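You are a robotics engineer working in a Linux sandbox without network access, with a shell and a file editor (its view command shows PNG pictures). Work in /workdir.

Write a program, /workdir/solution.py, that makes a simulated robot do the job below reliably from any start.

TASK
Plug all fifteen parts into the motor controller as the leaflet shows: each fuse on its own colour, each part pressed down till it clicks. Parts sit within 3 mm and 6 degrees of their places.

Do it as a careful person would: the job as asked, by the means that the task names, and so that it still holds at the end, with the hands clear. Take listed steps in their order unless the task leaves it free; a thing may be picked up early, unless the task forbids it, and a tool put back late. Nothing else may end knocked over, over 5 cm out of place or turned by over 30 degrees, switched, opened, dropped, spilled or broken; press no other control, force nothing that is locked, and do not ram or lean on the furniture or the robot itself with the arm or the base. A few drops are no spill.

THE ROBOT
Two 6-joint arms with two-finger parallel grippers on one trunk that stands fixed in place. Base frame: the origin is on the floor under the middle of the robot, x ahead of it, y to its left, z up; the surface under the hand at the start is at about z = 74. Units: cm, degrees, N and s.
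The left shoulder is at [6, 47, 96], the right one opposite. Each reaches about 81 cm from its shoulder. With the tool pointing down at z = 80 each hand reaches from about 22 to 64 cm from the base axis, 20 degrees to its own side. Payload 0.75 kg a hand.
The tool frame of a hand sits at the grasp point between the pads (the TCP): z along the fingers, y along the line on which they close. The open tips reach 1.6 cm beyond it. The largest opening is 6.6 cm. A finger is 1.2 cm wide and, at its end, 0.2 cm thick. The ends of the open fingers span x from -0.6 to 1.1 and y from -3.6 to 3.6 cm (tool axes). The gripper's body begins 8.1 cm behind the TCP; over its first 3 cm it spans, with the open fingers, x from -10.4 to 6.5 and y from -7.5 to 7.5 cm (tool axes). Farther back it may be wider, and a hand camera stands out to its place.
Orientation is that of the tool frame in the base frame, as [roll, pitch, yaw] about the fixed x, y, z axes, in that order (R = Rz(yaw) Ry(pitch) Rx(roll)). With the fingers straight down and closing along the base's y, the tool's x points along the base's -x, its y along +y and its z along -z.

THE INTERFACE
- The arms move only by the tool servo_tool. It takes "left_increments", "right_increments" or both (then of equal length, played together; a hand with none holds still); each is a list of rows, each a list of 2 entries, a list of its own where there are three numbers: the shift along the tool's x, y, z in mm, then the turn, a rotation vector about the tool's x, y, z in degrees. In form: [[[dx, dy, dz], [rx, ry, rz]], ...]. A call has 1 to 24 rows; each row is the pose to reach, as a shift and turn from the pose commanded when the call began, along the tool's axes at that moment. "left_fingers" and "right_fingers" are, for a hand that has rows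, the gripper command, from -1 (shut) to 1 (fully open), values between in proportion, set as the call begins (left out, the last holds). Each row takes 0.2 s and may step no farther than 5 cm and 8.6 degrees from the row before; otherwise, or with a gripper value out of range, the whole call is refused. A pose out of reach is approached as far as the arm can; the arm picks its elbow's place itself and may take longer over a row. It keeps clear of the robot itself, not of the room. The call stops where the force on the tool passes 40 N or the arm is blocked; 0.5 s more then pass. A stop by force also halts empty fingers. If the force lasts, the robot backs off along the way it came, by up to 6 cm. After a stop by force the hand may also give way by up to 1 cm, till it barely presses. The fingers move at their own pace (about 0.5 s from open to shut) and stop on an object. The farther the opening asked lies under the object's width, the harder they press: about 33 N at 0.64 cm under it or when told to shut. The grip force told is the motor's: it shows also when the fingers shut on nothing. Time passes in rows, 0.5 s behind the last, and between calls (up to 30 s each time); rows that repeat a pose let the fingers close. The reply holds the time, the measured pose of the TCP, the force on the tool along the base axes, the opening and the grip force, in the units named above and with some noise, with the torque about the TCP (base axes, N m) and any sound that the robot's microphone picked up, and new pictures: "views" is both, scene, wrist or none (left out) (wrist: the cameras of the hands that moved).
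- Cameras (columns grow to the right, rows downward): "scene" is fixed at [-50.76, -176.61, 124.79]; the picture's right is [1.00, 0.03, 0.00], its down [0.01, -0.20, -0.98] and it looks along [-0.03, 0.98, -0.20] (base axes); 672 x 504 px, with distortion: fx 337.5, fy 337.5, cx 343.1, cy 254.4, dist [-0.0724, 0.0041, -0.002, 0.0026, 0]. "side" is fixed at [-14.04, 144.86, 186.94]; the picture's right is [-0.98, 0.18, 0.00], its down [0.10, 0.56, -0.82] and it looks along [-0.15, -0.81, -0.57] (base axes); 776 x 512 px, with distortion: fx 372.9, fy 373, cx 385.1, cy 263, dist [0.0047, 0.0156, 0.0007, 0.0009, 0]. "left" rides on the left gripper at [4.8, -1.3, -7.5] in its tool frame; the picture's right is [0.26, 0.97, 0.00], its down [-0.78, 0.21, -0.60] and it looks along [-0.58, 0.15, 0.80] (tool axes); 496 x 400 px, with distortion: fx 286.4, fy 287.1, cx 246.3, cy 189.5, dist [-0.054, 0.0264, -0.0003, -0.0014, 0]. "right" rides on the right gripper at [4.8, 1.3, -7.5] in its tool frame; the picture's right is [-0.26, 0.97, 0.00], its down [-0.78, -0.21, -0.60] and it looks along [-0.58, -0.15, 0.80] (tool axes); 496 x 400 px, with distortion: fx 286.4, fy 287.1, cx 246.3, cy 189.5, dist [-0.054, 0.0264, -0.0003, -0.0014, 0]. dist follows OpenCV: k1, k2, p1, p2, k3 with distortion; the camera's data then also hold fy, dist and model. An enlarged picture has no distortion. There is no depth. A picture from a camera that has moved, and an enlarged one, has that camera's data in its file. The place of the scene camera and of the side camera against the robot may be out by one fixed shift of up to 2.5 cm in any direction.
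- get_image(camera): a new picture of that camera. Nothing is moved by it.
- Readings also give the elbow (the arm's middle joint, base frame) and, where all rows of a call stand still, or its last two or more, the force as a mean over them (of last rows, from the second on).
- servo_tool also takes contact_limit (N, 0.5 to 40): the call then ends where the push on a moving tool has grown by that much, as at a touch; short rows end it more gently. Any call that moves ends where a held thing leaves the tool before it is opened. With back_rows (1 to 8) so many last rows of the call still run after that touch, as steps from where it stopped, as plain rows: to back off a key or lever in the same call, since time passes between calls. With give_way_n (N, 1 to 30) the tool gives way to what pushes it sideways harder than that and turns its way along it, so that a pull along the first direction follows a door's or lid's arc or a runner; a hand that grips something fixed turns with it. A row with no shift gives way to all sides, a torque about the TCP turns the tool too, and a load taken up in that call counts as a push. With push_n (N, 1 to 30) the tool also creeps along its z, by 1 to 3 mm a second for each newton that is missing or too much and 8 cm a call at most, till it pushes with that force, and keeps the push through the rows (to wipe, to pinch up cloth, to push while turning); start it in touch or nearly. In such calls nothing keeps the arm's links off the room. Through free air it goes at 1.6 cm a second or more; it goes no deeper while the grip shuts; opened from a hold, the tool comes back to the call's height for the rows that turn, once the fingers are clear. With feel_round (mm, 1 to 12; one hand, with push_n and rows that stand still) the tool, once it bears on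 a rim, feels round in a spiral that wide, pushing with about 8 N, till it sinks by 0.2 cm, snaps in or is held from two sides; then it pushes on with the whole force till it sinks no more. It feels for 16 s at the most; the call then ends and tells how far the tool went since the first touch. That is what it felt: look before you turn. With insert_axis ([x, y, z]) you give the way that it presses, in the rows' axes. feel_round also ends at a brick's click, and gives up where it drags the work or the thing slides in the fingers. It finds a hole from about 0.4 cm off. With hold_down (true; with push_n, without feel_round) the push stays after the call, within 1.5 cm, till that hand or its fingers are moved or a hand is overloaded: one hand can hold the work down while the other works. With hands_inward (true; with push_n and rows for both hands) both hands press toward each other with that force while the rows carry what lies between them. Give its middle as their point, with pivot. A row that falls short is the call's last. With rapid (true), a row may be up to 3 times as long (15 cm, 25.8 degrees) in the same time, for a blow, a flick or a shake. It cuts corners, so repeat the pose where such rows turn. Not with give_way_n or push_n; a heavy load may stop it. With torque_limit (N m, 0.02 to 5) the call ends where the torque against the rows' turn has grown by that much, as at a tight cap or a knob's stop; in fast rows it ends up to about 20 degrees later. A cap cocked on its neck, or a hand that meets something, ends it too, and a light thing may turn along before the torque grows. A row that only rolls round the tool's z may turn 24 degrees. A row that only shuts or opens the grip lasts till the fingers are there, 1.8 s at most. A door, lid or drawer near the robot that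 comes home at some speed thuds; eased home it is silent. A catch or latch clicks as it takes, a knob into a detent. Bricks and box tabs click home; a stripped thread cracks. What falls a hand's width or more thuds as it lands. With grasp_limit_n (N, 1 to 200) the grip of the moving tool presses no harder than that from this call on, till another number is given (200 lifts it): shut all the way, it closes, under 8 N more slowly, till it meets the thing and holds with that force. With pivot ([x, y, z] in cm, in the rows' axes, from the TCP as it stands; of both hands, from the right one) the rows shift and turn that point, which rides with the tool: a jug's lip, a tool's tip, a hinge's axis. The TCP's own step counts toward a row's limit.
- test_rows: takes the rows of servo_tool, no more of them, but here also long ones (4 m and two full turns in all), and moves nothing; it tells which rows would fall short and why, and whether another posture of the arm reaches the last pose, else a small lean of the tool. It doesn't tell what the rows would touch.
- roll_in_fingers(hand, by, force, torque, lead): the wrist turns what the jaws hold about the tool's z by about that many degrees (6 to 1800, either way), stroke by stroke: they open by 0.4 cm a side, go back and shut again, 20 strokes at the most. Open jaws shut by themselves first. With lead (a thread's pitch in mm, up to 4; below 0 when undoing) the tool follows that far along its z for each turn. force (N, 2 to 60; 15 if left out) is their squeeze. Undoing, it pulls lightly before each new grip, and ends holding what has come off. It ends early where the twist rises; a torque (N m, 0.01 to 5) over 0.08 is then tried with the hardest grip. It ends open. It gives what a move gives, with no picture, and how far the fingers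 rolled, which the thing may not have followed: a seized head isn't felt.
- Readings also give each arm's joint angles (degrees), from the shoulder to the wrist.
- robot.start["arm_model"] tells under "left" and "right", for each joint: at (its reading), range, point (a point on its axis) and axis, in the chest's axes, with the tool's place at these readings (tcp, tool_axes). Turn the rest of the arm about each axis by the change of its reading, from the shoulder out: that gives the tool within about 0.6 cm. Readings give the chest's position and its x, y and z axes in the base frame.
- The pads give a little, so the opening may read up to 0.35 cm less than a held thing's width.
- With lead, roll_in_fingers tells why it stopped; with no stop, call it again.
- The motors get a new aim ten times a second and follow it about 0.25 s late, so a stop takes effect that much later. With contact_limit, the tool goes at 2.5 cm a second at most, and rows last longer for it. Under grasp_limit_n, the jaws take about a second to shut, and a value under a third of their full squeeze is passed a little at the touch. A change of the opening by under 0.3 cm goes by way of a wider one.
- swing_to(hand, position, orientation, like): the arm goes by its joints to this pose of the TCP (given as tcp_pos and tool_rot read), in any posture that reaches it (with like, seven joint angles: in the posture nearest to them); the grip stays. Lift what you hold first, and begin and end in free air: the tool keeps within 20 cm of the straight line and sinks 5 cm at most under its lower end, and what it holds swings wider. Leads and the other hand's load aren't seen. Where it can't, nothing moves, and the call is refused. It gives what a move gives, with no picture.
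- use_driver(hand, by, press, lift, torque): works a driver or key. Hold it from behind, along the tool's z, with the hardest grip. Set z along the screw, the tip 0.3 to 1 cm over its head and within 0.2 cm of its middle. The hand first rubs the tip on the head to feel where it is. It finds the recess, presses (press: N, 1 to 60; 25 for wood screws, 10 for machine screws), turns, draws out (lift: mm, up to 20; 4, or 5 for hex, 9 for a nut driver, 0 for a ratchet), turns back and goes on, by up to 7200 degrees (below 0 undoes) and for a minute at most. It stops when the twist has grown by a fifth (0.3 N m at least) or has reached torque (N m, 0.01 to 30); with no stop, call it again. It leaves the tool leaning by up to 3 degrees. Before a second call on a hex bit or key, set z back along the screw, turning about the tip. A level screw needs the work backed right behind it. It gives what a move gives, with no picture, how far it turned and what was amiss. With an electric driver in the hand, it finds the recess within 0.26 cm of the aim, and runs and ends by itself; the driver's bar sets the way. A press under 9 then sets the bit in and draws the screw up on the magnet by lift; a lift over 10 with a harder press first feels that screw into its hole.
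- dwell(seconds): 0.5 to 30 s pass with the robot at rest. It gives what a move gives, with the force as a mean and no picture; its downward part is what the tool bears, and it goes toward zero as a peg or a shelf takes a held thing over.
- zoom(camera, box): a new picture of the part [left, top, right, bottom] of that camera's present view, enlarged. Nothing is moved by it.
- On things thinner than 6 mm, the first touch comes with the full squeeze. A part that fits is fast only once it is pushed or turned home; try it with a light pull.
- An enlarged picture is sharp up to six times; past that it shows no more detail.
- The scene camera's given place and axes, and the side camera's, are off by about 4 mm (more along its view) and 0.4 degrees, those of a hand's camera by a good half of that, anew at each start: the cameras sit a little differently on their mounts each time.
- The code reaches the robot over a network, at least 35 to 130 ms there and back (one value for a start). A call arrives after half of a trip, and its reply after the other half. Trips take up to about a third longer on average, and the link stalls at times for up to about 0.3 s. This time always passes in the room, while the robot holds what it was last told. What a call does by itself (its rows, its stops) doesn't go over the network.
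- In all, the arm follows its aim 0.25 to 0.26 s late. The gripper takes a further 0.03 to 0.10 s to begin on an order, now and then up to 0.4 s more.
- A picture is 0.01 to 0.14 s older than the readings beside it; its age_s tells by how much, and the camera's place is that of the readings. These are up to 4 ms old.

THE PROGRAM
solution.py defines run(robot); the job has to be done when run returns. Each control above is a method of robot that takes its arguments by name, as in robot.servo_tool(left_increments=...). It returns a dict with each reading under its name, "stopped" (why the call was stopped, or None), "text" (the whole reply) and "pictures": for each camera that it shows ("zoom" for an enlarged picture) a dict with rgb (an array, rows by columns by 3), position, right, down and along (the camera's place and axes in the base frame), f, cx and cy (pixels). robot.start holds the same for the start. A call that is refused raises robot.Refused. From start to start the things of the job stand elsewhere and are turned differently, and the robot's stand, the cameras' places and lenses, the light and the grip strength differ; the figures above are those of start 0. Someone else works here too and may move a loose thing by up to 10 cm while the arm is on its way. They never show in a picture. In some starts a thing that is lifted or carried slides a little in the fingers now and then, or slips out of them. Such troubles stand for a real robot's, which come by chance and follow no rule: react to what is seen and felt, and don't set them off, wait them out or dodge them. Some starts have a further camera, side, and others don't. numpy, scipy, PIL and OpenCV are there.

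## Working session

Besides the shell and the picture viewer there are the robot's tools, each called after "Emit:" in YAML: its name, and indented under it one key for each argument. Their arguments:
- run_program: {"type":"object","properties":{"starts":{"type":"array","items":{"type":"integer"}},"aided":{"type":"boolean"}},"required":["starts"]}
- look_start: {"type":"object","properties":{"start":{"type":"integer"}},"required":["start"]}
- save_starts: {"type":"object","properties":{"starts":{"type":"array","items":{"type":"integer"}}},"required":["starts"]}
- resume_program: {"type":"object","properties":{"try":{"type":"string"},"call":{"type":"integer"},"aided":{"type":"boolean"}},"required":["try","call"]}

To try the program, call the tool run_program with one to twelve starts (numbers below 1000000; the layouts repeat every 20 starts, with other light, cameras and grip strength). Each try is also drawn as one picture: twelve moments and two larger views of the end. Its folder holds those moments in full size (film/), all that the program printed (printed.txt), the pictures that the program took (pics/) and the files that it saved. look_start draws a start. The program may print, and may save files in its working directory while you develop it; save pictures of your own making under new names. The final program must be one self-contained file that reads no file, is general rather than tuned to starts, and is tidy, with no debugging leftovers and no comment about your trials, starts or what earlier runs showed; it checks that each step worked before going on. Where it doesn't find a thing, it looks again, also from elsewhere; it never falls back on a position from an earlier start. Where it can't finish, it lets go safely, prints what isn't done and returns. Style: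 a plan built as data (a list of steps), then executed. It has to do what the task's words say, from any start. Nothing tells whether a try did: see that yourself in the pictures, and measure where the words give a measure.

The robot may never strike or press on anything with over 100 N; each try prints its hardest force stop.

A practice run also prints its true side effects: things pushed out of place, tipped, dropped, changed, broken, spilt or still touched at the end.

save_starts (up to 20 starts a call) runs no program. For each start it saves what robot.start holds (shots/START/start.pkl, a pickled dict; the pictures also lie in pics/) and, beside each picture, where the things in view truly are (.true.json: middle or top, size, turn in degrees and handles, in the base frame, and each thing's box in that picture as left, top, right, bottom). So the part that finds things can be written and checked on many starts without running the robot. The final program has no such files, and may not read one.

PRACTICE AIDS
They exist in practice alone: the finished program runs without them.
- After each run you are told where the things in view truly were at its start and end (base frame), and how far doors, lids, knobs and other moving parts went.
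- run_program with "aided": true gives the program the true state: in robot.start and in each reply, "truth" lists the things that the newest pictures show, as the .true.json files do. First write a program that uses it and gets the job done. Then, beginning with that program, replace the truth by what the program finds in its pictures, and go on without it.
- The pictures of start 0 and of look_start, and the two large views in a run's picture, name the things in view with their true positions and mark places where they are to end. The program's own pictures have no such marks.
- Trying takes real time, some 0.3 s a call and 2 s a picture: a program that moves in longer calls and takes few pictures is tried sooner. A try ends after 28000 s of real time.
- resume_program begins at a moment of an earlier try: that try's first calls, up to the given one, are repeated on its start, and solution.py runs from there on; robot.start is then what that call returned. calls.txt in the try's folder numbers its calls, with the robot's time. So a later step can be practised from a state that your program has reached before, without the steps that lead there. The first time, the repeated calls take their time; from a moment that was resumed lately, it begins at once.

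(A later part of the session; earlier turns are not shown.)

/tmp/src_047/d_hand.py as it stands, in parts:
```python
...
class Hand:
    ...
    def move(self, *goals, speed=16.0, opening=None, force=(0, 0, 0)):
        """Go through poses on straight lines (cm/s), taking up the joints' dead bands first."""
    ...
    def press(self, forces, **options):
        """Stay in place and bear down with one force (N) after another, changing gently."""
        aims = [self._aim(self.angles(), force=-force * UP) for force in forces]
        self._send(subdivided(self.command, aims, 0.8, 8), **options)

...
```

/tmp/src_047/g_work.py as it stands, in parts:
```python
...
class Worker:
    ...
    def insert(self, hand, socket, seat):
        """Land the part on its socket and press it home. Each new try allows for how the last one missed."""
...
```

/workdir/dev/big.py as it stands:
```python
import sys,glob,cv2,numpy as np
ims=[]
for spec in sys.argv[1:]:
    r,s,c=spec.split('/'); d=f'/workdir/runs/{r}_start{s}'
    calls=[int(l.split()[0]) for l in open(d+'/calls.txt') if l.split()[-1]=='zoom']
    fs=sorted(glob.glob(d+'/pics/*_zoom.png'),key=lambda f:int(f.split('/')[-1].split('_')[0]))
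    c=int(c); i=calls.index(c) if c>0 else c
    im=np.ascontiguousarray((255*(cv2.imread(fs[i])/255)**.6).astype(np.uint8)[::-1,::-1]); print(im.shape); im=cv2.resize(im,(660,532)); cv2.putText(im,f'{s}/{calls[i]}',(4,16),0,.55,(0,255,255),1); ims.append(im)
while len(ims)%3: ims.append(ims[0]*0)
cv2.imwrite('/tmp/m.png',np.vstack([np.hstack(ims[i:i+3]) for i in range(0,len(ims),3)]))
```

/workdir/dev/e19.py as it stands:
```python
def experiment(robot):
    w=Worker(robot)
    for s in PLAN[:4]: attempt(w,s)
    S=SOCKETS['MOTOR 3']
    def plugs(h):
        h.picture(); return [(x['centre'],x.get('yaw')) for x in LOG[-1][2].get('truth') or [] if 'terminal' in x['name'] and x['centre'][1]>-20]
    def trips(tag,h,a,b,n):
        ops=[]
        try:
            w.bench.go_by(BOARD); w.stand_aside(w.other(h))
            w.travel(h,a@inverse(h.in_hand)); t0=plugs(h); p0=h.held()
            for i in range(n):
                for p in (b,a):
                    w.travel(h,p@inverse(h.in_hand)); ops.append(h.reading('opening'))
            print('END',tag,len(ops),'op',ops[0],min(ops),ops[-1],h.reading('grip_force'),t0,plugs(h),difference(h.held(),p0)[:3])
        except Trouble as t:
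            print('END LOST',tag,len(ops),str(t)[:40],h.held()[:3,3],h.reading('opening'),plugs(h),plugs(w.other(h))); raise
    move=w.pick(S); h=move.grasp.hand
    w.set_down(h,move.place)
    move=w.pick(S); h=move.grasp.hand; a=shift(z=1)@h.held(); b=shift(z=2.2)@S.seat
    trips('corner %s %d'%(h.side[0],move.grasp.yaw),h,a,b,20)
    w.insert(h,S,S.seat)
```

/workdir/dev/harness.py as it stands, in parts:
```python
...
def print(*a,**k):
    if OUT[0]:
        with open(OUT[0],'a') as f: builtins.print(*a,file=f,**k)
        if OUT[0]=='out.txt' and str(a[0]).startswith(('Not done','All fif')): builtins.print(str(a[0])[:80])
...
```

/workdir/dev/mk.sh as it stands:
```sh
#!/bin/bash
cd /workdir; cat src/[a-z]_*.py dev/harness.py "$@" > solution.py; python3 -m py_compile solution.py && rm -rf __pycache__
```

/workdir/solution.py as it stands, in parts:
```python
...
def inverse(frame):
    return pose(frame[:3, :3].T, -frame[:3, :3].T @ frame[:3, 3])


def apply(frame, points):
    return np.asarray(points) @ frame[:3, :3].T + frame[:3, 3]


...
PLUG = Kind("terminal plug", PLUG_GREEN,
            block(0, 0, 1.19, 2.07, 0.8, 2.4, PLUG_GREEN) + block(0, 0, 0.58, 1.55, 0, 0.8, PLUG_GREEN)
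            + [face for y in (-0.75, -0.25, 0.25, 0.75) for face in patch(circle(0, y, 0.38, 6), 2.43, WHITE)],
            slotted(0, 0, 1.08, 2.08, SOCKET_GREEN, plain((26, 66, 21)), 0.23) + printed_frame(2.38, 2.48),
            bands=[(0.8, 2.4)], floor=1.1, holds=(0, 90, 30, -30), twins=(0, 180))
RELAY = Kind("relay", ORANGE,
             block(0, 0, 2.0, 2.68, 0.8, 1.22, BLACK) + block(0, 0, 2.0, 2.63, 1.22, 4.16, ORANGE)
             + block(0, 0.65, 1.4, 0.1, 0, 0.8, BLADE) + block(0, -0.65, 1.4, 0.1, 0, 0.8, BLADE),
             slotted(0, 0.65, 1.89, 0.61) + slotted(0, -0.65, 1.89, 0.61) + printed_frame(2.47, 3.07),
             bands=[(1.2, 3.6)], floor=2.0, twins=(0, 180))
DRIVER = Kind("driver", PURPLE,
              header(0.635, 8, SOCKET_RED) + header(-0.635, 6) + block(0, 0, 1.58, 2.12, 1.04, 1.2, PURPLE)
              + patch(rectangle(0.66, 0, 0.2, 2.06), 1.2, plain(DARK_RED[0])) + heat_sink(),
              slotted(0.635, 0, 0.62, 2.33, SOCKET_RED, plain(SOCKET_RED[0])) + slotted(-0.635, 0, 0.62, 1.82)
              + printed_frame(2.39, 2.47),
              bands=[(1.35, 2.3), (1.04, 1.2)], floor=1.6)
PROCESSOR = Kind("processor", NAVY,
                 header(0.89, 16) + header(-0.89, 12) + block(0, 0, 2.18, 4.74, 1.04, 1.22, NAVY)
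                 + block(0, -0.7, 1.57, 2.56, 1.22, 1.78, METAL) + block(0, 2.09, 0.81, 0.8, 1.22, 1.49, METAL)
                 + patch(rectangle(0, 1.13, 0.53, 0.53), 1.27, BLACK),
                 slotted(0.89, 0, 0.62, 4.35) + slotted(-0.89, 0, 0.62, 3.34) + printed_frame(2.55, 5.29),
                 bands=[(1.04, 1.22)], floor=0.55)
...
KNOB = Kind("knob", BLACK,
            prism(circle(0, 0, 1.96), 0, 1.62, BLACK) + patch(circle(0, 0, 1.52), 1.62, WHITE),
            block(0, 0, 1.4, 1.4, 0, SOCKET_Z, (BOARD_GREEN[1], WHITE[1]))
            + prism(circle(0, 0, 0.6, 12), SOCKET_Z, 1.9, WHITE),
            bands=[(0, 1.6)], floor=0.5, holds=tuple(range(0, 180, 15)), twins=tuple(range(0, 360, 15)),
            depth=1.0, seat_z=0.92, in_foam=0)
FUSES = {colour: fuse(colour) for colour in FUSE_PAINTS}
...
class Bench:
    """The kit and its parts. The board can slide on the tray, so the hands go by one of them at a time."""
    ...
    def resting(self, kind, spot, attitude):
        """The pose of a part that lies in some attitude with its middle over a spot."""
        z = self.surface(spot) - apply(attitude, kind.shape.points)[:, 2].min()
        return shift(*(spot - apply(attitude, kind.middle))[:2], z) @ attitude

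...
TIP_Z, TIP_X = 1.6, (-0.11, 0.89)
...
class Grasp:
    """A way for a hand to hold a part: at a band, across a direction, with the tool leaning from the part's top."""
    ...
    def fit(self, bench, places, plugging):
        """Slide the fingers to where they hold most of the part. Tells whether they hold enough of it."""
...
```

Emit:
run_program:
  starts: [86,57,84,93,95,77,56,67]
  aided: true

```text
start 86: the program ran to its end; ended at 245 s after 117 calls; force stops 0; side effects: ctl terminal0 is still touched; picture: runs/052_start86/film.png
truly, at the start (base frame, cm): processor module middle [49.0, -24.3, 76.1], turned -90.0 degrees; display module middle [63.0, 24.5, 76.2], turned -90.0 degrees; terminal plug middle [63.0, -17.3, 76.5], turned -90.0 degrees; terminal plug middle [63.0, -22.6, 76.5], turned -90.0 degrees; terminal plug middle [63.0, -27.9, 76.5], turned -90.0 degrees; plug-in relay middle [49.0, 25.0, 77.3], turned -90.0 degrees; plug-in relay middle [49.0, 17.5, 77.3], turned -90.0 degrees; red fuse middle [56.0, -22.6, 76.2], turned -90.0 degrees; blue fuse middle [56.0, -27.9, 76.2], turned -90.0 degrees; yellow fuse middle [56.0, -17.3, 76.2], turned -90.0 degrees; encoder knob middle [49.0, -17.3, 76.8], turned -90.0 degrees; cup carrier middle [52.5, 59.5, 76.9], turned -90.0 degrees; cup practice board middle [56.0, 61.0, 75.5], turned -90.0 degrees; small black lid middle [47.5, 44.7, 75.8], turned -90.0 degrees; carrier handle middle [66.5, 59.5, 81.1], turned -90.0 degrees; black patch lead middle [44.8, -44.3, 74.3]
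truly, at the end (base frame, cm): processor module middle [49.0, -24.3, 76.1], turned -90.0 degrees; display module middle [63.0, 24.5, 76.2], turned -90.0 degrees; driver module middle [56.0, 16.3, 76.4], turned -90.0 degrees; terminal plug middle [60.2, 0.2, 79.1], turned -101.0 degrees; terminal plug middle [63.0, -22.6, 76.5], turned -90.0 degrees; terminal plug middle [63.0, -27.9, 76.5], turned -90.0 degrees; plug-in relay middle [49.0, 25.0, 77.3], turned -90.0 degrees; plug-in relay middle [49.0, 17.5, 77.3], turned -90.0 degrees; encoder knob middle [49.0, -17.3, 76.8], turned -90.0 degrees; controller main board middle [55.0, -0.5, 76.7], turned -90.0 degrees; controller kit board middle [56.0, -0.5, 75.0], turned -90.0 degrees; controller leaflet middle [82.9, -1.3, 87.3], turned -89.0 degrees; black patch plug middle [54.9, -39.8, 74.6], turned -90.0 degrees; black patch lead middle [44.8, -44.3, 74.3]; small black lid middle [58.5, 35.6, 75.8], turned -90.0 degrees; black patch plug middle [54.9, -48.8, 74.6], turned -90.0 degrees
    ~~~~~~~~~~^^^^^^^^^^^^
  File "solution.py", line 2113, in experiment
    w.insert(h,S,S.seat)
    ~~~~~~~~^^^^^^^^^^^^
  File "solution.py", line 1811, in insert
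    raise Trouble(f"the {part.kind.name} has turned in the fingers")
<run_path>.Trouble: the terminal plug has turned in the fingers

calls 118 real 381 cpu 21 clicks 0

start 57: the program ran to its end; ended at 116 s after 72 calls; force stops 0; side effects: none; picture: runs/052_start57/film.png
truly, at the start (base frame, cm): processor module middle [49.0, -24.3, 76.1], turned -90.0 degrees; display module middle [63.0, 24.5, 76.2], turned -90.0 degrees; terminal plug middle [63.0, -17.3, 76.5], turned -90.0 degrees; terminal plug middle [63.0, -22.6, 76.5], turned -90.0 degrees; terminal plug middle [63.0, -27.9, 76.5], turned -90.0 degrees; plug-in relay middle [49.0, 25.0, 77.3], turned -90.0 degrees; plug-in relay middle [49.0, 17.5, 77.3], turned -90.0 degrees; red fuse middle [56.0, -22.6, 76.2], turned -90.0 degrees; blue fuse middle [56.0, -27.9, 76.2], turned -90.0 degrees; yellow fuse middle [56.0, -17.3, 76.2], turned -90.0 degrees; encoder knob middle [49.0, -17.3, 76.8], turned -90.0 degrees; cup carrier middle [52.5, 59.5, 76.9], turned -90.0 degrees; cup practice board middle [56.0, 61.0, 75.5], turned -90.0 degrees; carrier handle middle [66.5, 59.5, 81.1], turned -90.0 degrees; controller main board middle [55.0, -0.5, 76.7], turned -90.0 degrees; controller kit board middle [56.0, -0.5, 75.0], turned -90.0 degrees
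truly, at the end (base frame, cm): processor module middle [49.0, -24.3, 76.1], turned -90.0 degrees; display module middle [63.0, 24.5, 76.2], turned -90.0 degrees; driver module middle [56.0, 26.9, 76.4], turned -90.0 degrees; driver module middle [56.0, 21.6, 76.4], turned -90.0 degrees; driver module middle [56.0, 16.3, 76.4], turned -90.0 degrees; terminal plug middle [58.0, -3.8, 77.0], turned 67.0 degrees; terminal plug middle [63.0, -22.6, 76.5], turned -90.0 degrees; terminal plug middle [63.0, -27.9, 76.5], turned -90.0 degrees; plug-in relay middle [49.0, 25.0, 77.3], turned -90.0 degrees; plug-in relay middle [49.0, 17.5, 77.3], turned -90.0 degrees; encoder knob middle [63.0, 17.0, 76.8], turned -90.0 degrees; encoder knob middle [49.0, -17.3, 76.8], turned -90.0 degrees; controller main board middle [55.0, -0.5, 76.7], turned -90.0 degrees; controller kit board middle [56.0, -0.5, 75.0], turned -90.0 degrees; small black lid middle [46.8, 35.4, 75.8], turned -90.0 degrees; small black lid middle [58.5, 35.6, 75.8], turned -90.0 degrees
._send(aims, opening)
    ~~~~~~~~~~^^^^^^^^^^^^^^^
  File "solution.py", line 912, in _send
    raise Trouble(reply["stopped"] or f"the {self.side} hand cannot reach there")
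<run_path>.Trouble: stopped in row 16 (right hand): the held thing left the tool; the commanded pose is now the measured one

calls 73 real 211 cpu 19 clicks 0

start 84: the program ran to its end; ended at 249 s after 115 calls; force stops 0; side effects: ctl terminal0 is still touched; picture: runs/052_start84/film.png
truly, at the start (base frame, cm): processor module middle [49.0, -24.3, 76.1], turned -90.0 degrees; display module middle [63.0, 24.5, 76.2], turned -90.0 degrees; driver module middle [56.0, 26.9, 76.4], turned -90.0 degrees; driver module middle [56.0, 21.6, 76.4], turned -90.0 degrees; driver module middle [56.0, 16.3, 76.4], turned -90.0 degrees; terminal plug middle [63.0, -17.3, 76.5], turned -90.0 degrees; terminal plug middle [63.0, -22.6, 76.5], turned -90.0 degrees; terminal plug middle [63.0, -27.9, 76.5], turned -90.0 degrees; plug-in relay middle [49.0, 25.0, 77.3], turned -90.0 degrees; plug-in relay middle [49.0, 17.5, 77.3], turned -90.0 degrees; red fuse middle [56.0, -22.6, 76.2], turned -90.0 degrees; blue fuse middle [56.0, -27.9, 76.2], turned -90.0 degrees; yellow fuse middle [56.0, -17.3, 76.2], turned -90.0 degrees; encoder knob middle [63.0, 17.0, 76.8], turned -90.0 degrees; encoder knob middle [49.0, -17.3, 76.8], turned -90.0 degrees; cup carrier middle [52.5, 59.5, 76.9], turned -90.0 degrees
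truly, at the end (base frame, cm): display module middle [63.0, 24.5, 76.2], turned -90.0 degrees; driver module middle [56.0, 26.9, 76.4], turned -90.0 degrees; driver module middle [56.0, 21.6, 76.4], turned -90.0 degrees; driver module middle [56.0, 16.3, 76.4], turned -90.0 degrees; terminal plug middle [61.4, -0.3, 78.5], turned -30.0 degrees; terminal plug middle [63.0, -27.9, 76.5], turned -90.0 degrees; plug-in relay middle [49.0, 25.0, 77.3], turned -90.0 degrees; plug-in relay middle [49.0, 17.5, 77.3], turned -90.0 degrees; encoder knob middle [63.0, 17.0, 76.8], turned -90.0 degrees; encoder knob middle [49.0, -17.3, 76.8], turned -90.0 degrees; controller main board middle [55.0, -0.5, 76.7], turned -90.0 degrees; controller kit board middle [56.0, -0.5, 75.0], turned -90.0 degrees; controller leaflet middle [83.3, 0.5, 87.3], turned -90.0 degrees; black patch plug middle [54.9, -39.8, 74.6], turned -90.0 degrees; black patch lead middle [44.8, -44.3, 74.3]; small black lid middle [58.5, 35.6, 75.8], turned -90.0 degrees
 1747, in watch
    self.inspect(hand)
    ~~~~~~~~~~~~^^^^^^
  File "solution.py", line 2057, in outer
    r=inner(*a,**k)
  File "solution.py", line 1689, in inspect
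    raise Trouble(f"the {kind.name} sits wrongly in the fingers")
<run_path>.Trouble: the terminal plug sits wrongly in the fingers

calls 116 real 392 cpu 21 clicks 0

start 93: the program ran to its end; ended at 133 s after 78 calls; force stops 0; side effects: none; picture: runs/052_start93/film.png
truly, at the start (base frame, cm): processor module middle [49.0, -24.3, 76.1], turned -90.0 degrees; display module middle [63.0, 24.5, 76.2], turned -90.0 degrees; driver module middle [56.0, 26.9, 76.4], turned -90.0 degrees; driver module middle [56.0, 21.6, 76.4], turned -90.0 degrees; driver module middle [56.0, 16.3, 76.4], turned -90.0 degrees; terminal plug middle [63.0, -17.3, 76.5], turned -90.0 degrees; terminal plug middle [63.0, -22.6, 76.5], turned -90.0 degrees; terminal plug middle [63.0, -27.9, 76.5], turned -90.0 degrees; plug-in relay middle [49.0, 25.0, 77.3], turned -90.0 degrees; plug-in relay middle [49.0, 17.5, 77.3], turned -90.0 degrees; red fuse middle [56.0, -22.6, 76.2], turned -90.0 degrees; blue fuse middle [56.0, -27.9, 76.2], turned -90.0 degrees; yellow fuse middle [56.0, -17.3, 76.2], turned -90.0 degrees; encoder knob middle [63.0, 17.0, 76.8], turned -90.0 degrees; encoder knob middle [49.0, -17.3, 76.8], turned -90.0 degrees; cup carrier middle [52.5, 59.5, 76.9], turned -90.0 degrees
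truly, at the end (base frame, cm): processor module middle [49.0, -24.3, 76.1], turned -90.0 degrees; display module middle [63.0, 24.5, 76.2], turned -90.0 degrees; driver module middle [56.0, 26.9, 76.4], turned -90.0 degrees; driver module middle [56.0, 21.6, 76.4], turned -90.0 degrees; driver module middle [56.0, 16.3, 76.4], turned -90.0 degrees; terminal plug middle [54.8, -2.0, 77.3], turned -33.0 degrees; terminal plug middle [63.0, -22.6, 76.5], turned -90.0 degrees; terminal plug middle [63.0, -27.9, 76.5], turned -90.0 degrees; plug-in relay middle [49.0, 25.0, 77.3], turned -90.0 degrees; plug-in relay middle [49.0, 17.5, 77.3], turned -90.0 degrees; red fuse middle [56.0, -22.6, 76.2], turned -90.0 degrees; blue fuse middle [56.0, -27.9, 76.2], turned -90.0 degrees; yellow fuse middle [56.0, -17.3, 76.2], turned -90.0 degrees; encoder knob middle [63.0, 17.0, 76.8], turned -90.0 degrees; encoder knob middle [49.0, -17.3, 76.8], turned -90.0 degrees; controller main board middle [55.0, -0.5, 76.7], turned -90.0 degrees
._send(aims, opening)
    ~~~~~~~~~~^^^^^^^^^^^^^^^
  File "solution.py", line 912, in _send
    raise Trouble(reply["stopped"] or f"the {self.side} hand cannot reach there")
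<run_path>.Trouble: stopped in row 11 (right hand): the held thing left the tool; the commanded pose is now the measured one

calls 79 real 230 cpu 19 clicks 0

start 95: the program ran to its end; ended at 123 s after 77 calls; force stops 0; side effects: none; picture: runs/052_start95/film.png
truly, at the start (base frame, cm): processor module middle [49.0, -24.3, 76.1], turned -90.0 degrees; display module middle [63.0, 24.5, 76.2], turned -90.0 degrees; driver module middle [56.0, 26.9, 76.4], turned -90.0 degrees; driver module middle [56.0, 21.6, 76.4], turned -90.0 degrees; driver module middle [56.0, 16.3, 76.4], turned -90.0 degrees; terminal plug middle [63.0, -17.3, 76.5], turned -90.0 degrees; terminal plug middle [63.0, -22.6, 76.5], turned -90.0 degrees; terminal plug middle [63.0, -27.9, 76.5], turned -90.0 degrees; plug-in relay middle [49.0, 25.0, 77.3], turned -90.0 degrees; plug-in relay middle [49.0, 17.5, 77.3], turned -90.0 degrees; red fuse middle [56.0, -22.6, 76.2], turned -90.0 degrees; blue fuse middle [56.0, -27.9, 76.2], turned -90.0 degrees; yellow fuse middle [56.0, -17.3, 76.2], turned -90.0 degrees; encoder knob middle [63.0, 17.0, 76.8], turned -90.0 degrees; encoder knob middle [49.0, -17.3, 76.8], turned -90.0 degrees; controller main board middle [55.0, -0.5, 76.7], turned -90.0 degrees
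truly, at the end (base frame, cm): processor module middle [49.0, -24.3, 76.1], turned -90.0 degrees; display module middle [63.0, 24.5, 76.2], turned -90.0 degrees; driver module middle [56.0, 26.9, 76.4], turned -90.0 degrees; driver module middle [56.0, 21.6, 76.4], turned -90.0 degrees; driver module middle [56.0, 16.3, 76.4], turned -90.0 degrees; terminal plug middle [58.0, -6.6, 77.0], turned -116.0 degrees; terminal plug middle [63.0, -22.6, 76.5], turned -90.0 degrees; terminal plug middle [63.0, -27.9, 76.5], turned -90.0 degrees; plug-in relay middle [49.0, 25.0, 77.3], turned -90.0 degrees; plug-in relay middle [49.0, 17.5, 77.3], turned -90.0 degrees; red fuse middle [56.0, -22.6, 76.2], turned -90.0 degrees; blue fuse middle [56.0, -27.9, 76.2], turned -90.0 degrees; yellow fuse middle [56.0, -17.3, 76.2], turned -90.0 degrees; encoder knob middle [63.0, 17.0, 76.8], turned -90.0 degrees; encoder knob middle [49.0, -17.3, 76.8], turned -90.0 degrees; controller main board middle [55.0, -0.5, 76.7], turned -90.0 degrees
f._send(aims, opening)
    ~~~~~~~~~~^^^^^^^^^^^^^^^
  File "solution.py", line 912, in _send
    raise Trouble(reply["stopped"] or f"the {self.side} hand cannot reach there")
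<run_path>.Trouble: stopped in row 11 (left hand): the held thing left the tool; the commanded pose is now the measured one

calls 78 real 229 cpu 19 clicks 0

start 77: the program ran to its end; ended at 310 s after 142 calls; force stops 0; side effects: none; picture: runs/052_start77/film.png
truly, at the start (base frame, cm): processor module middle [49.0, -24.3, 76.1], turned -90.0 degrees; display module middle [63.0, 24.5, 76.2], turned -90.0 degrees; terminal plug middle [63.0, -17.3, 76.5], turned -90.0 degrees; terminal plug middle [63.0, -22.6, 76.5], turned -90.0 degrees; terminal plug middle [63.0, -27.9, 76.5], turned -90.0 degrees; plug-in relay middle [49.0, 25.0, 77.3], turned -90.0 degrees; plug-in relay middle [49.0, 17.5, 77.3], turned -90.0 degrees; red fuse middle [56.0, -22.6, 76.2], turned -90.0 degrees; blue fuse middle [56.0, -27.9, 76.2], turned -90.0 degrees; yellow fuse middle [56.0, -17.3, 76.2], turned -90.0 degrees; encoder knob middle [49.0, -17.3, 76.8], turned -90.0 degrees; cup carrier middle [52.5, 59.5, 76.9], turned -90.0 degrees; cup practice board middle [56.0, 61.0, 75.5], turned -90.0 degrees; black patch lead middle [44.8, -44.3, 74.3]; small black lid middle [47.5, 44.7, 75.8], turned -90.0 degrees; carrier handle middle [66.5, 59.5, 81.1], turned -90.0 degrees
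truly, at the end (base frame, cm): processor module middle [49.0, -24.3, 76.1], turned -90.0 degrees; display module middle [63.0, 24.5, 76.2], turned -90.0 degrees; terminal plug middle [60.6, 0.3, 77.8], turned -93.0 degrees; plug-in relay middle [49.0, 25.0, 77.3], turned -90.0 degrees; plug-in relay middle [49.0, 17.5, 77.3], turned -90.0 degrees; encoder knob middle [63.0, 17.0, 76.8], turned -90.0 degrees; controller main board middle [55.0, -0.5, 76.7], turned -90.0 degrees; controller kit board middle [56.0, -0.5, 75.0], turned -90.0 degrees; controller leaflet middle [83.2, -0.5, 87.3], turned -90.0 degrees; small black lid middle [58.5, 35.6, 75.8], turned -90.0 degrees; small black lid middle [46.8, 35.4, 75.8], turned -90.0 degrees; small black lid middle [59.0, 45.0, 75.8], turned -90.0 degrees; small black lid middle [47.5, 44.7, 75.8], turned -90.0 degrees; black patch plug middle [54.9, -39.8, 74.6], turned -90.0 degrees
calls 143 real 502 cpu 24 clicks 1

start 56: the program ran to its end; ended at 302 s after 142 calls; force stops 0; side effects: none; picture: runs/052_start56/film.png
truly, at the start (base frame, cm): processor module middle [49.0, -24.3, 76.1], turned -90.0 degrees; display module middle [63.0, 24.5, 76.2], turned -90.0 degrees; driver module middle [56.0, 26.9, 76.4], turned -90.0 degrees; driver module middle [56.0, 21.6, 76.4], turned -90.0 degrees; driver module middle [56.0, 16.3, 76.4], turned -90.0 degrees; terminal plug middle [63.0, -17.3, 76.5], turned -90.0 degrees; terminal plug middle [63.0, -22.6, 76.5], turned -90.0 degrees; terminal plug middle [63.0, -27.9, 76.5], turned -90.0 degrees; plug-in relay middle [49.0, 25.0, 77.3], turned -90.0 degrees; plug-in relay middle [49.0, 17.5, 77.3], turned -90.0 degrees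; encoder knob middle [63.0, 17.0, 76.8], turned -90.0 degrees; encoder knob middle [49.0, -17.3, 76.8], turned -90.0 degrees; red patch lead middle [44.8, -58.8, 74.3]; red patch plug middle [54.9, -63.3, 74.6], turned -90.0 degrees; red patch plug middle [54.9, -54.3, 74.6], turned -90.0 degrees; black patch lead middle [44.8, -44.3, 74.3]
truly, at the end (base frame, cm): display module middle [63.0, 24.5, 76.2], turned -90.0 degrees; driver module middle [56.0, 26.9, 76.4], turned -90.0 degrees; driver module middle [56.0, 21.6, 76.4], turned -90.0 degrees; driver module middle [56.0, 16.3, 76.4], turned -90.0 degrees; terminal plug middle [60.5, 0.1, 77.8], turned -93.0 degrees; terminal plug middle [63.0, -22.6, 76.5], turned -90.0 degrees; terminal plug middle [63.0, -27.9, 76.5], turned -90.0 degrees; plug-in relay middle [49.0, 25.0, 77.3], turned -90.0 degrees; plug-in relay middle [49.0, 17.5, 77.3], turned -90.0 degrees; encoder knob middle [63.0, 17.0, 76.8], turned -90.0 degrees; encoder knob middle [49.0, -17.3, 76.8], turned -90.0 degrees; controller main board middle [54.9, -0.6, 76.7], turned -90.0 degrees; controller kit board middle [56.0, -0.5, 75.0], turned -90.0 degrees; controller leaflet middle [83.2, -0.5, 87.3], turned -90.0 degrees; small black lid middle [58.5, 35.6, 75.8], turned -90.0 degrees; small black lid middle [46.8, 35.4, 75.8], turned -90.0 degrees
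calls 143 real 499 cpu 24 clicks 1

start 67: the program ran to its end; ended at 164 s after 89 calls; force stops 0; side effects: none; picture: runs/052_start67/film.png
truly, at the start (base frame, cm): processor module middle [49.0, -24.3, 76.1], turned -90.0 degrees; display module middle [63.0, 24.5, 76.2], turned -90.0 degrees; driver module middle [56.0, 26.9, 76.4], turned -90.0 degrees; driver module middle [56.0, 21.6, 76.4], turned -90.0 degrees; driver module middle [56.0, 16.3, 76.4], turned -90.0 degrees; terminal plug middle [63.0, -17.3, 76.5], turned -90.0 degrees; terminal plug middle [63.0, -22.6, 76.5], turned -90.0 degrees; terminal plug middle [63.0, -27.9, 76.5], turned -90.0 degrees; plug-in relay middle [49.0, 25.0, 77.3], turned -90.0 degrees; plug-in relay middle [49.0, 17.5, 77.3], turned -90.0 degrees; red fuse middle [56.0, -22.6, 76.2], turned -90.0 degrees; blue fuse middle [56.0, -27.9, 76.2], turned -90.0 degrees; yellow fuse middle [56.0, -17.3, 76.2], turned -90.0 degrees; encoder knob middle [63.0, 17.0, 76.8], turned -90.0 degrees; encoder knob middle [49.0, -17.3, 76.8], turned -90.0 degrees; controller main board middle [55.0, -0.5, 76.7], turned -90.0 degrees
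truly, at the end (base frame, cm): processor module middle [49.0, -24.3, 76.1], turned -90.0 degrees; display module middle [63.0, 24.5, 76.2], turned -90.0 degrees; driver module middle [56.0, 26.9, 76.4], turned -90.0 degrees; driver module middle [56.0, 21.6, 76.4], turned -90.0 degrees; driver module middle [56.0, 16.3, 76.4], turned -90.0 degrees; terminal plug middle [54.7, -2.1, 77.0], turned -80.0 degrees; terminal plug middle [63.0, -22.6, 76.5], turned -90.0 degrees; terminal plug middle [63.0, -27.9, 76.5], turned -90.0 degrees; plug-in relay middle [49.0, 25.0, 77.3], turned -90.0 degrees; plug-in relay middle [49.0, 17.5, 77.3], turned -90.0 degrees; red fuse middle [56.0, -22.6, 76.2], turned -90.0 degrees; blue fuse middle [56.0, -27.9, 76.2], turned -90.0 degrees; yellow fuse middle [56.0, -17.3, 76.2], turned -90.0 degrees; encoder knob middle [63.0, 17.0, 76.8], turned -90.0 degrees; encoder knob middle [49.0, -17.3, 76.8], turned -90.0 degrees; controller main board middle [55.0, -0.5, 76.7], turned -90.0 degrees
f._send(aims, opening)
    ~~~~~~~~~~^^^^^^^^^^^^^^^
  File "solution.py", line 912, in _send
    raise Trouble(reply["stopped"] or f"the {self.side} hand cannot reach there")
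<run_path>.Trouble: stopped in row 11 (left hand): the held thing left the tool; the commanded pose is now the measured one

calls 90 real 276 cpu 21 clicks 0
```

```bash
cd /workdir && cp /tmp/solution_048.py solution.py; grep -H "^END" runs/052_start*/out.txt | sed 's/runs.052_start//; s/.out.txt:END//'
```

```text
56 corner r 30 40 op 2.27 2.1 2.1 31.3 [([44.1, -0.5, 78.1], -30.0)] [([44.1, -1.2, 77.6], -29.0)] [-0.01  0.13  0.05]
57 LOST corner r 30 0 stopped in row 16 (right hand): the held [4.37 0.82 3.87] 0.0 [([58.0, -3.8, 77.0], 67.0)] [([58.0, -3.8, 77.0], 67.0)]
67 LOST corner l -30 17 stopped in row 11 (left hand): the held  [-9.84  0.19  4.64] 0.0 [([54.7, -2.1, 77.0], -80.0)] [([54.7, -2.1, 77.0], -80.0)]
77 corner r 30 40 op 2.28 2.24 2.24 29.3 [([44.4, -0.2, 78.1], -29.0)] [([44.6, -0.8, 77.4], -28.0)] [ 0.14  0.08 -0.12]
84 corner l -30 40 op 2.26 1.07 1.09 32.4 [([44.3, -0.6, 78.7], -61.0)] [([45.1, -0.7, 77.5], 0.0)] [-0.13 -0.01 -0.06]
86 corner l -30 40 op 2.27 1.98 1.98 26.6 [([44.2, -0.6, 78.2], -60.0)] [([43.9, -0.5, 77.3], -90.0)] [0.1  0.02 0.06]
93 LOST corner r 30 7 stopped in row 11 (right hand): the held [-2.93 -0.49  5.22] 0.0 [([54.8, -2.0, 77.3], -33.0)] [([54.8, -2.0, 77.3], -33.0)]
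95 LOST corner l -30 4 stopped in row 11 (left hand): the held  [1.52 0.59 3.58] 0.0 [([58.0, -6.6, 77.0], -116.0)] [([58.0, -6.6, 77.0], -116.0)]
```

```bash
cd /workdir && cat > /tmp/g.py <<'E'
exec(open('/workdir/solution.py').read())
np.set_printoptions(precision=2,suppress=True)
b=Bench([])
for kind,yaw,tilt in ((PLUG,-30,45),(PLUG,-30,50),(PLUG,-30,40),(PLUG,0,40),(PLUG,0,30),(KNOB,315,40),(KNOB,0,25),(RELAY,0,30),(FUSES['red'],0,25),(DRIVER,0,25),(PROCESSOR,0,20)):
    g=Grasp(None,kind,kind.bands[0],yaw,tilt)
    ok=g.fit(b,[b.resting(kind,np.array([-11,0,0.]),np.eye(4))],True)
    e=apply(inverse(g.tool),[[0,0,z] for z in np.linspace(*kind.bands[0],3)])
    print(kind.name,yaw,tilt,ok,'axis bottom..top in tool (x,z)',e[:,[0,2]].tolist().__repr__() and np.round(e[:,[0,2]],2).tolist(),'tips z',np.round([apply(g.tool,[c,0,TIP_Z])[2] for c in TIP_X],2))
E
OMP_NUM_THREADS=1 python3 /tmp/g.py; for s in 95 93 67 86 84; do echo $s $(grep " move " runs/052_start$s/out.txt | grep held | tail -n +5 | sed 's/.*op //; s/ .*//' | tr '\n' ' '); done; python3 dev/big.py 052/57/-3 052/95/-3 052/93/-3 >/dev/null
```

```text
terminal plug -30 45 True axis bottom..top in tool (x,z) [[1.16, 1.82], [0.59, 1.25], [0.02, 0.68]] tips z [1.85 1.14]
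terminal plug -30 50 True axis bottom..top in tool (x,z) [[1.15, 1.76], [0.54, 1.25], [-0.07, 0.74]] tips z [1.87 1.11]
terminal plug -30 40 True axis bottom..top in tool (x,z) [[1.1, 1.81], [0.59, 1.2], [0.08, 0.59]] tips z [1.74 1.1 ]
terminal plug 0 40 True axis bottom..top in tool (x,z) [[1.15, 1.76], [0.64, 1.15], [0.13, 0.54]] tips z [1.74 1.09]
terminal plug 0 30 True axis bottom..top in tool (x,z) [[1.04, 1.84], [0.64, 1.15], [0.24, 0.46]] tips z [1.59 1.09]
knob 315 40 True axis bottom..top in tool (x,z) [[1.25, 1.96], [0.74, 1.35], [0.23, 0.74]] tips z [1.15 0.51]
knob 0 25 True axis bottom..top in tool (x,z) [[1.13, 2.03], [0.79, 1.3], [0.45, 0.57]] tips z [0.91 0.49]
relay 0 30 True axis bottom..top in tool (x,z) [[1.19, 2.34], [0.59, 1.3], [-0.01, 0.26]] tips z [2.49 1.99]
red fuse 0 25 True axis bottom..top in tool (x,z) [[0.84, 1.89], [0.59, 1.35], [0.34, 0.81]] tips z [1.47 1.05]
driver 0 25 True axis bottom..top in tool (x,z) [[0.74, 1.93], [0.54, 1.5], [0.34, 1.07]] tips z [2.01 1.59]
processor 0 20 True axis bottom..top in tool (x,z) [[0.42, 1.28], [0.39, 1.2], [0.36, 1.12]] tips z [0.93 0.58]
95 1.98 2.27 2.27 2.27 2.27 2.27 2.27
93 2.29 2.29 2.26 2.26 2.26 2.26 2.26 2.26 2.26
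67 1.98 2.29 2.29 2.29 2.29 2.29 2.29 2.29 2.16 2.16 2.16 2.13 2.13 2.13 2.13 2.13 2.13 2.11 2.11 2.11
86 1.98 2.27 2.27 2.27 2.27 2.27 2.27 2.27 2.14 2.11 2.11 2.11 2.11 2.11 2.11 2.02 1.98 1.98 1.98 1.98 1.98 1.98 1.98 1.98 1.98 1.98 1.98 1.98 1.98 1.98 1.98 1.98 1.98 1.98 1.98 1.98 1.98 1.98 1.98 1.98 1.98 1.98 1.98 1.98 1.98
84 2.0 2.26 2.26 2.26 2.26 2.26 2.16 2.16 2.16 2.16 2.16 2.13 2.13 2.13 2.13 2.13 2.11 2.11 2.11 2.11 2.11 2.11 2.11 2.11 2.11 1.07 1.07 1.07 1.07 1.07 1.07 1.07 1.07 1.07 1.07 1.07 1.07 1.07 1.07 1.09 1.09 1.09 1.09 1.09
```

View /tmp/m.png

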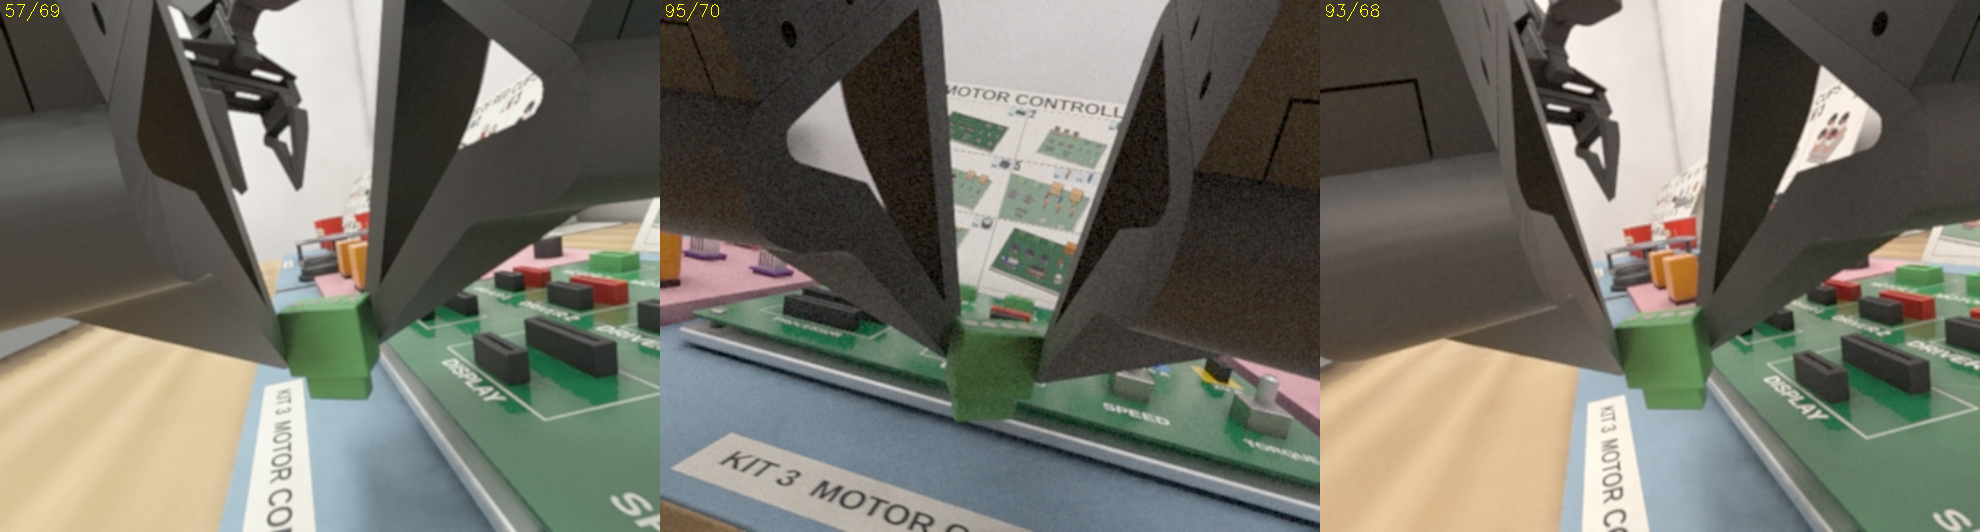

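```bash
cd /workdir && python3 - <<'E'
t=open('dev/e19.py').read()
t=t.replace("    trips('corner %s %d'%(h.side[0],move.grasp.yaw),h,a,b,20)\n    w.insert(h,S,S.seat)\n","    h.press([0],grasp_limit_n=4)\n    with suppress(Trouble): trips('corner %s %d'%(h.side[0],move.grasp.yaw),h,a,b,14)\n")
open('dev/e20.py','w').write(t)
E
dev/mk.sh dev/e20.py
```

```text
(no output)
```

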